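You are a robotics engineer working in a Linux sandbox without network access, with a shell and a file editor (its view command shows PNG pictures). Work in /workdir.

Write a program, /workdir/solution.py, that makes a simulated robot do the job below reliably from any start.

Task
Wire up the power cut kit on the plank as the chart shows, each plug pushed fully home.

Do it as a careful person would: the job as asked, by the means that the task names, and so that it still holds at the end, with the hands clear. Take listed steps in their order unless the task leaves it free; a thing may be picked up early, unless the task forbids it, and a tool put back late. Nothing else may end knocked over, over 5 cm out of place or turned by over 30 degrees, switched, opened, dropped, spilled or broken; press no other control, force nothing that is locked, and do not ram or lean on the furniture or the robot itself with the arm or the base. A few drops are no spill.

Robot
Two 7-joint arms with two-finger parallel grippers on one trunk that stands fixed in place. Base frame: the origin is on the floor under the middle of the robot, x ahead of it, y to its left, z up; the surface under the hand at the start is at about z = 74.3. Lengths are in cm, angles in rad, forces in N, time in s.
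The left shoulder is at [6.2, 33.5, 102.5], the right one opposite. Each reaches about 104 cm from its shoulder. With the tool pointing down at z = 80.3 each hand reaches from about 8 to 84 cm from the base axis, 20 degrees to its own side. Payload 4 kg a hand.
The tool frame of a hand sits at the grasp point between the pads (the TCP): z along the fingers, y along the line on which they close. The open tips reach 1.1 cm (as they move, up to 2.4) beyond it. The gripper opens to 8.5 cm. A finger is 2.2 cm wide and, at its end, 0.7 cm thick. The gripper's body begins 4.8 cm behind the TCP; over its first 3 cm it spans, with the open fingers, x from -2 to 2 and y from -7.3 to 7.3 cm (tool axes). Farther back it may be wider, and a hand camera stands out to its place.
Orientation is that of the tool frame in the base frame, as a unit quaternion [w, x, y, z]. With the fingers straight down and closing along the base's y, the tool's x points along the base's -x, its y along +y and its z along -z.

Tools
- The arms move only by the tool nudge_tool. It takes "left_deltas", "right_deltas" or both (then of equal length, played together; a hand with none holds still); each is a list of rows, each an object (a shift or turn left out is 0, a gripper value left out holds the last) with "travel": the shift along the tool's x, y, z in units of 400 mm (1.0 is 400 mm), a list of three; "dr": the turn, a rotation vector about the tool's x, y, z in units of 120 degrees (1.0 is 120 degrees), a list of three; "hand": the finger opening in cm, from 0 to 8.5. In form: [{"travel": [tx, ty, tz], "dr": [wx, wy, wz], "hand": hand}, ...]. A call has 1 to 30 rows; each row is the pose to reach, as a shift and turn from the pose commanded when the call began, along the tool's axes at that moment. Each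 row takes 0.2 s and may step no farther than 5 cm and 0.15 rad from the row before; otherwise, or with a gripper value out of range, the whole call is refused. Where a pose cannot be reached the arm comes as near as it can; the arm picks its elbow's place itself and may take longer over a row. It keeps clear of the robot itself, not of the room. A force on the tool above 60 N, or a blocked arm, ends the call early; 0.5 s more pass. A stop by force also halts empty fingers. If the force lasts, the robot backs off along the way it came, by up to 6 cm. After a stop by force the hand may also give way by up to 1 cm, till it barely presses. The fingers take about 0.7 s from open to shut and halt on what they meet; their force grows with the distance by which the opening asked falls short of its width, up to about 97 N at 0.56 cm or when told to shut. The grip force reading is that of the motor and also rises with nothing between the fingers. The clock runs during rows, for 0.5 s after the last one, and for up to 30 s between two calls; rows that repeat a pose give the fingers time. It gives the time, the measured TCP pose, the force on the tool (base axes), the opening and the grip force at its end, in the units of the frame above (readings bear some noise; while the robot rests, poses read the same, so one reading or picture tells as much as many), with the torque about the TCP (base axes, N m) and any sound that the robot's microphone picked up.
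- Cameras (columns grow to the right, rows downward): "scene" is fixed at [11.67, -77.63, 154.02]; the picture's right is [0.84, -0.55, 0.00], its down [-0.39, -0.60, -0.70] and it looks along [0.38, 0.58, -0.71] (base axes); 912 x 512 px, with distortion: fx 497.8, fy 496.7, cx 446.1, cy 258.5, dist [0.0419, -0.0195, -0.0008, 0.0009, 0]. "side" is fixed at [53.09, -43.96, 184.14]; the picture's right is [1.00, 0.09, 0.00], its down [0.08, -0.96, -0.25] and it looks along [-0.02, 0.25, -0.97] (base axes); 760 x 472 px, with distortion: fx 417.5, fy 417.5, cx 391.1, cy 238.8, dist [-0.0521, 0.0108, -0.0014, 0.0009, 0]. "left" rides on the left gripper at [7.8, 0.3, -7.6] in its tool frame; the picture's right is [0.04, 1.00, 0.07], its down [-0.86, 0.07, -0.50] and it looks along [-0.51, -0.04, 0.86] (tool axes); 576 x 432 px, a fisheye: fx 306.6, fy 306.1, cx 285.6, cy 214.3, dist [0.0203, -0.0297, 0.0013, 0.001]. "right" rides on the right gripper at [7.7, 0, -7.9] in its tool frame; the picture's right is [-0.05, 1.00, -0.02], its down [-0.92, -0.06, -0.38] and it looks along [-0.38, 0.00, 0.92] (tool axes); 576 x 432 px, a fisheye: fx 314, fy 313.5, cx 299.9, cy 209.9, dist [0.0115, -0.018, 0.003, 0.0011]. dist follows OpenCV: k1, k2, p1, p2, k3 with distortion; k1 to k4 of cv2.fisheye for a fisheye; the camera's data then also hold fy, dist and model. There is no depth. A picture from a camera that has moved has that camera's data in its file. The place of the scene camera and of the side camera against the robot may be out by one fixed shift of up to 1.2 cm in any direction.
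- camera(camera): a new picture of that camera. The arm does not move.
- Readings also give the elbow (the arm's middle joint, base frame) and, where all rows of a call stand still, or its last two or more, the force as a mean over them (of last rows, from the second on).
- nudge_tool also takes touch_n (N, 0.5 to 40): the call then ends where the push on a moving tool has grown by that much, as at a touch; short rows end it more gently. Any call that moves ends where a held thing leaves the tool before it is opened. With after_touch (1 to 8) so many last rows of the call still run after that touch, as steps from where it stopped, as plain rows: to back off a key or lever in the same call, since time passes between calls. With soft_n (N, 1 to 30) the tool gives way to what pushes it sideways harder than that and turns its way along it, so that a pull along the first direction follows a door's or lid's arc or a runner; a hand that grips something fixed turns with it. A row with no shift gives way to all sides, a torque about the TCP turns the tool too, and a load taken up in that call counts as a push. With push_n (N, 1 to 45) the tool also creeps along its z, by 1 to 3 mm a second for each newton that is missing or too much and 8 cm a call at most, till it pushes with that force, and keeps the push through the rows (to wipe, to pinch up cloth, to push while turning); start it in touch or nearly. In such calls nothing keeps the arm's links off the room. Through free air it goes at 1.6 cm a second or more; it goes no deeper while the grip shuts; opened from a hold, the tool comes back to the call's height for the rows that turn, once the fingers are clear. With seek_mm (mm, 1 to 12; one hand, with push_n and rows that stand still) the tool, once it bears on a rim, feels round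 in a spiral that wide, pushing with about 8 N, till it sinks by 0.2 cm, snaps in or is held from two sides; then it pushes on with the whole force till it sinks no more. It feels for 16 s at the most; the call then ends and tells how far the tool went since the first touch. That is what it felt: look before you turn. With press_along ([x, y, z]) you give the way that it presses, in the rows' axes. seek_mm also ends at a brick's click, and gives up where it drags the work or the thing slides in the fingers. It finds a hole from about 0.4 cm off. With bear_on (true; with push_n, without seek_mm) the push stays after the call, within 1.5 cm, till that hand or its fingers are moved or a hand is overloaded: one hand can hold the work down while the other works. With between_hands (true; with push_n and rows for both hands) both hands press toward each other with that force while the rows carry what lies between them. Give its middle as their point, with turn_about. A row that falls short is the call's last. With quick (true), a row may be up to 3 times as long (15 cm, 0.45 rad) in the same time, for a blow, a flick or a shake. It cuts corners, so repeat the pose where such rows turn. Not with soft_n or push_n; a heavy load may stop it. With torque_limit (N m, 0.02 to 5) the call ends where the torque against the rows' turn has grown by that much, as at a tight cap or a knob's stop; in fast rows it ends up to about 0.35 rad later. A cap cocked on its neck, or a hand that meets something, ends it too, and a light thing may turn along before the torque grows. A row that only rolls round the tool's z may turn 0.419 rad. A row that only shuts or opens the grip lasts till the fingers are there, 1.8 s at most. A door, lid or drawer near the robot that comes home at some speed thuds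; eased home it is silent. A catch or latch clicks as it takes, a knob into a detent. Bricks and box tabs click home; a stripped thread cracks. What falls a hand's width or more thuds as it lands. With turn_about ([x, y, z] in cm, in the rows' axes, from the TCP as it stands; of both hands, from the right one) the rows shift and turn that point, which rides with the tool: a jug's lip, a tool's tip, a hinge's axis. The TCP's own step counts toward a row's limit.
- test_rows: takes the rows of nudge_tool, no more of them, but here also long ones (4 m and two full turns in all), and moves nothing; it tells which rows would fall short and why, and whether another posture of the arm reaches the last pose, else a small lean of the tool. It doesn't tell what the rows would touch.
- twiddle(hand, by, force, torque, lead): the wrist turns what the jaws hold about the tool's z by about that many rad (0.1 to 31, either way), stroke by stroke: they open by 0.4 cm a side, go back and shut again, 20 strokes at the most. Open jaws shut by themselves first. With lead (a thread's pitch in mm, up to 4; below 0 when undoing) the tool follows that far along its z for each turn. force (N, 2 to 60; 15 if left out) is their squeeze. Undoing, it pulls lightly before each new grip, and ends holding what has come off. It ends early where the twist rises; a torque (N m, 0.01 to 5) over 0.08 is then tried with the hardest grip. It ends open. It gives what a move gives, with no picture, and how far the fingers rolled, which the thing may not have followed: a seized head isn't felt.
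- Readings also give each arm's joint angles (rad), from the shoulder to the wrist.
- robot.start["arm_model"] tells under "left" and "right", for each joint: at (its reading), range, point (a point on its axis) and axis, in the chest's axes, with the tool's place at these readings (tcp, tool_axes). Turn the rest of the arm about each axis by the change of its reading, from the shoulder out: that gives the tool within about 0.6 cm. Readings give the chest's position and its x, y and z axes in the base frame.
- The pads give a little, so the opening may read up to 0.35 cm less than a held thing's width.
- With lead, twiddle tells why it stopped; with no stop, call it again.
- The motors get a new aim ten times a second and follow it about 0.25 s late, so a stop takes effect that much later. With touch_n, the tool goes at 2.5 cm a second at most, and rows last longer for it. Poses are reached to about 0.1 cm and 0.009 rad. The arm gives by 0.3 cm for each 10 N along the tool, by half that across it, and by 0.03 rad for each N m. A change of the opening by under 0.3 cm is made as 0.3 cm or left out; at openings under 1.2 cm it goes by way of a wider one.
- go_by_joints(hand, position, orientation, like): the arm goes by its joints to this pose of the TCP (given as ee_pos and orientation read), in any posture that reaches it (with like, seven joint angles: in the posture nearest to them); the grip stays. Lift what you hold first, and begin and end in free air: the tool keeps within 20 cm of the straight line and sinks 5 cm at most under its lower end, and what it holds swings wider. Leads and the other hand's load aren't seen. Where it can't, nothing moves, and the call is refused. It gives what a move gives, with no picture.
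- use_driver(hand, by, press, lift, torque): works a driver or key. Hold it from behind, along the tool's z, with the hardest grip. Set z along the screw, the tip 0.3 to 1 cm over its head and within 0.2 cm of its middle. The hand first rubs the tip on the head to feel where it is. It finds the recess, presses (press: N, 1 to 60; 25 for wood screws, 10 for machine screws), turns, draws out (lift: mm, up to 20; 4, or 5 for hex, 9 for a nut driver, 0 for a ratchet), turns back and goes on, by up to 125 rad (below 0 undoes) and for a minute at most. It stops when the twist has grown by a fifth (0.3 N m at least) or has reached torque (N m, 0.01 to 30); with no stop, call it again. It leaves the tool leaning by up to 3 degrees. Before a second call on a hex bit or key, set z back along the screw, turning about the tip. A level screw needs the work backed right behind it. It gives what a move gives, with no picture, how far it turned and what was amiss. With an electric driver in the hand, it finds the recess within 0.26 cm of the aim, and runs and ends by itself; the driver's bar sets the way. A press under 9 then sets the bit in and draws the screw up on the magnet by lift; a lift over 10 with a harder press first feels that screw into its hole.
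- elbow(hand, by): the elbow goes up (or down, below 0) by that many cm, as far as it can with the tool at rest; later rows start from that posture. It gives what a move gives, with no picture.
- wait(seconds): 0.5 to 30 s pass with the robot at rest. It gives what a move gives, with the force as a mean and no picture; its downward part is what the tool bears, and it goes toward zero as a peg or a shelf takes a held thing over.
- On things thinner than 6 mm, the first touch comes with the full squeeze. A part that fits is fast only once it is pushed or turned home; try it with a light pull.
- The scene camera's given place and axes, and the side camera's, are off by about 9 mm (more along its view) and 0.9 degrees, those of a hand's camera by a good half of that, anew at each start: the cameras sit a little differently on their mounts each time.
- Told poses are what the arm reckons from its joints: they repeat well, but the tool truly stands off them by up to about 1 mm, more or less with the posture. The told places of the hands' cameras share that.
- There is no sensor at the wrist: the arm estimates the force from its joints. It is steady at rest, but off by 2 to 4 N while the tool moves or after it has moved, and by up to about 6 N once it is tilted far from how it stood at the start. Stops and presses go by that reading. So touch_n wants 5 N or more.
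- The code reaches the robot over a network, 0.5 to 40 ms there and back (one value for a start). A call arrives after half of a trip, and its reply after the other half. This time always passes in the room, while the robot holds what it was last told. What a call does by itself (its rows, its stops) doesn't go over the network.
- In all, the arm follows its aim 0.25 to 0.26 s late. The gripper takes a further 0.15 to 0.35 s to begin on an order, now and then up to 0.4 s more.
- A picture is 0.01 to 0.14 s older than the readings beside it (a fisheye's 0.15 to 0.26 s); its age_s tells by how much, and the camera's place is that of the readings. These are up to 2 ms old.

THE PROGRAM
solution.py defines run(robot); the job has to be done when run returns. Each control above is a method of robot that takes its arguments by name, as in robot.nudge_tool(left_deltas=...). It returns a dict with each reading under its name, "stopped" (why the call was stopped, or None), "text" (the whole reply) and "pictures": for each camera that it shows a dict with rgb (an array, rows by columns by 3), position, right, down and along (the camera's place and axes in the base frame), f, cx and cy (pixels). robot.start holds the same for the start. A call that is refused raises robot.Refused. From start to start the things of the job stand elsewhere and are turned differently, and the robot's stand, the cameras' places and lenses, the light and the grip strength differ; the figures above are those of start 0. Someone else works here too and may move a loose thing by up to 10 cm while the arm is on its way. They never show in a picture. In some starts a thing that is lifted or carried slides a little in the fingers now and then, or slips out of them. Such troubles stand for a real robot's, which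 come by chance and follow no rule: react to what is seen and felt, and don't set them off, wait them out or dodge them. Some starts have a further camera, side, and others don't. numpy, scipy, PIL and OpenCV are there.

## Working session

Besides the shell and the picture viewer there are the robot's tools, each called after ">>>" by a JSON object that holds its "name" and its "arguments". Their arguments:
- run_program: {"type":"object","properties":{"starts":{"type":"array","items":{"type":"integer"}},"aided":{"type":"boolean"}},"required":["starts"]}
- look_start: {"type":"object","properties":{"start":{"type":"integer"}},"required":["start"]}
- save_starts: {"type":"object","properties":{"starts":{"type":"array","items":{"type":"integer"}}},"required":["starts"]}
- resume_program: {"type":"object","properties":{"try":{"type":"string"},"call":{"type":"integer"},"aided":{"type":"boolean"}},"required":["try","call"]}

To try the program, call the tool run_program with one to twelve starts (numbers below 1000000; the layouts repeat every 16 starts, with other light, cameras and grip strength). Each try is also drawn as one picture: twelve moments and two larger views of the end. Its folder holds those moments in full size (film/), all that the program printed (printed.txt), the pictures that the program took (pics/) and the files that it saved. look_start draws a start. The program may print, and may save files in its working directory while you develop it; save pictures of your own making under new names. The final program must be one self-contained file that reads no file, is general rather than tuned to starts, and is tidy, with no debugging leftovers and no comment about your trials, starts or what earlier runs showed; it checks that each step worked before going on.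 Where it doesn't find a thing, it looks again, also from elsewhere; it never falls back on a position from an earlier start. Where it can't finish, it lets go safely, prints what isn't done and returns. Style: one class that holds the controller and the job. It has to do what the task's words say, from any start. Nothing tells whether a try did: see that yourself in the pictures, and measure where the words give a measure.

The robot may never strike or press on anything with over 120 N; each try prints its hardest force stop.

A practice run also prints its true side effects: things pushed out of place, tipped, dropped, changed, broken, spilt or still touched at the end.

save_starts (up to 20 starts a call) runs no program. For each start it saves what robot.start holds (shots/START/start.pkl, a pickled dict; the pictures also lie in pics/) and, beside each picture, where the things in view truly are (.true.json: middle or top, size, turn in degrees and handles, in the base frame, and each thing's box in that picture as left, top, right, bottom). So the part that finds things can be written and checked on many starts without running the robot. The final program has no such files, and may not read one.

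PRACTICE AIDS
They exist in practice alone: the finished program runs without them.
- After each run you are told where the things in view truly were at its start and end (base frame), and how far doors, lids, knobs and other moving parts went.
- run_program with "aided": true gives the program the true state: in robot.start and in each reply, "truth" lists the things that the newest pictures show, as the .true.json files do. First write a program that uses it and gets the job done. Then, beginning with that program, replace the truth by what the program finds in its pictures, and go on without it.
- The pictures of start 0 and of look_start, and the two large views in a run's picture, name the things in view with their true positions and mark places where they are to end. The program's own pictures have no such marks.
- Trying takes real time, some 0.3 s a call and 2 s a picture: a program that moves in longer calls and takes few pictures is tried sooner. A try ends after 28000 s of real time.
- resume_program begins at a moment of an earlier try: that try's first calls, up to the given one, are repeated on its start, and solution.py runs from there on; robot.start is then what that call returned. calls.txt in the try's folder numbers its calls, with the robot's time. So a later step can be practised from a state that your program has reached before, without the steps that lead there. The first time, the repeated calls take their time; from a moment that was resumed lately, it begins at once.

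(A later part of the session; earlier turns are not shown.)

```bash
cd /workdir; cat runs/01[12]_start*/log.txt | grep -v TRIAL | sed -E 's/.*\] [0-9.]+ [0-9.]+ //' | sed -E 's/[0-9.]+/N/g' | sort | uniq -c | sort -rn | head -20; tail -5 runs/012_start0/calls.txt | cut -c1-300
```

```text
   1969  
     64  pop
     55  snap
     21 stopped in row N (right hand): it sank and bears again, or is held fro 
     18 stopped in row N (right hand): the force on the tool changed by as muc 
     13    PULL  N N N N
     11 stopped in row N (left hand): it sank and bears again, or is held from 
     11 True (N, N, array([N, N, N, N, N, N, N, N, N, N]), npNfloatN(N)) N
     11 N
      9 stopped in row N (left hand): the arm was blocked; the commanded pose  
      8    PULL  N N N N N
      8    PULL  N
      7    PULL  N N N N N N
      6 stopped in row N (left hand): the force on the tool changed by as much 
      6    PULL  N N N
      5 stopped in row N (left hand): the held thing left the tool; the comman 
      4 stopped in row N (right hand): the arm was blocked; the commanded pos 
      4 stopped in row N (left hand): the arm was blocked; the commanded pose snap
      4 stopped in row N (left hand): the arm was blocked; the commanded pose 
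      4 stopped in row N (left hand): the arm was blocked (hand on something o 
299 508.3 s nudge_tool
300 509.6 s wait
301 510.8 s wait
302 510.8 s camera
303 510.9 s camera
```

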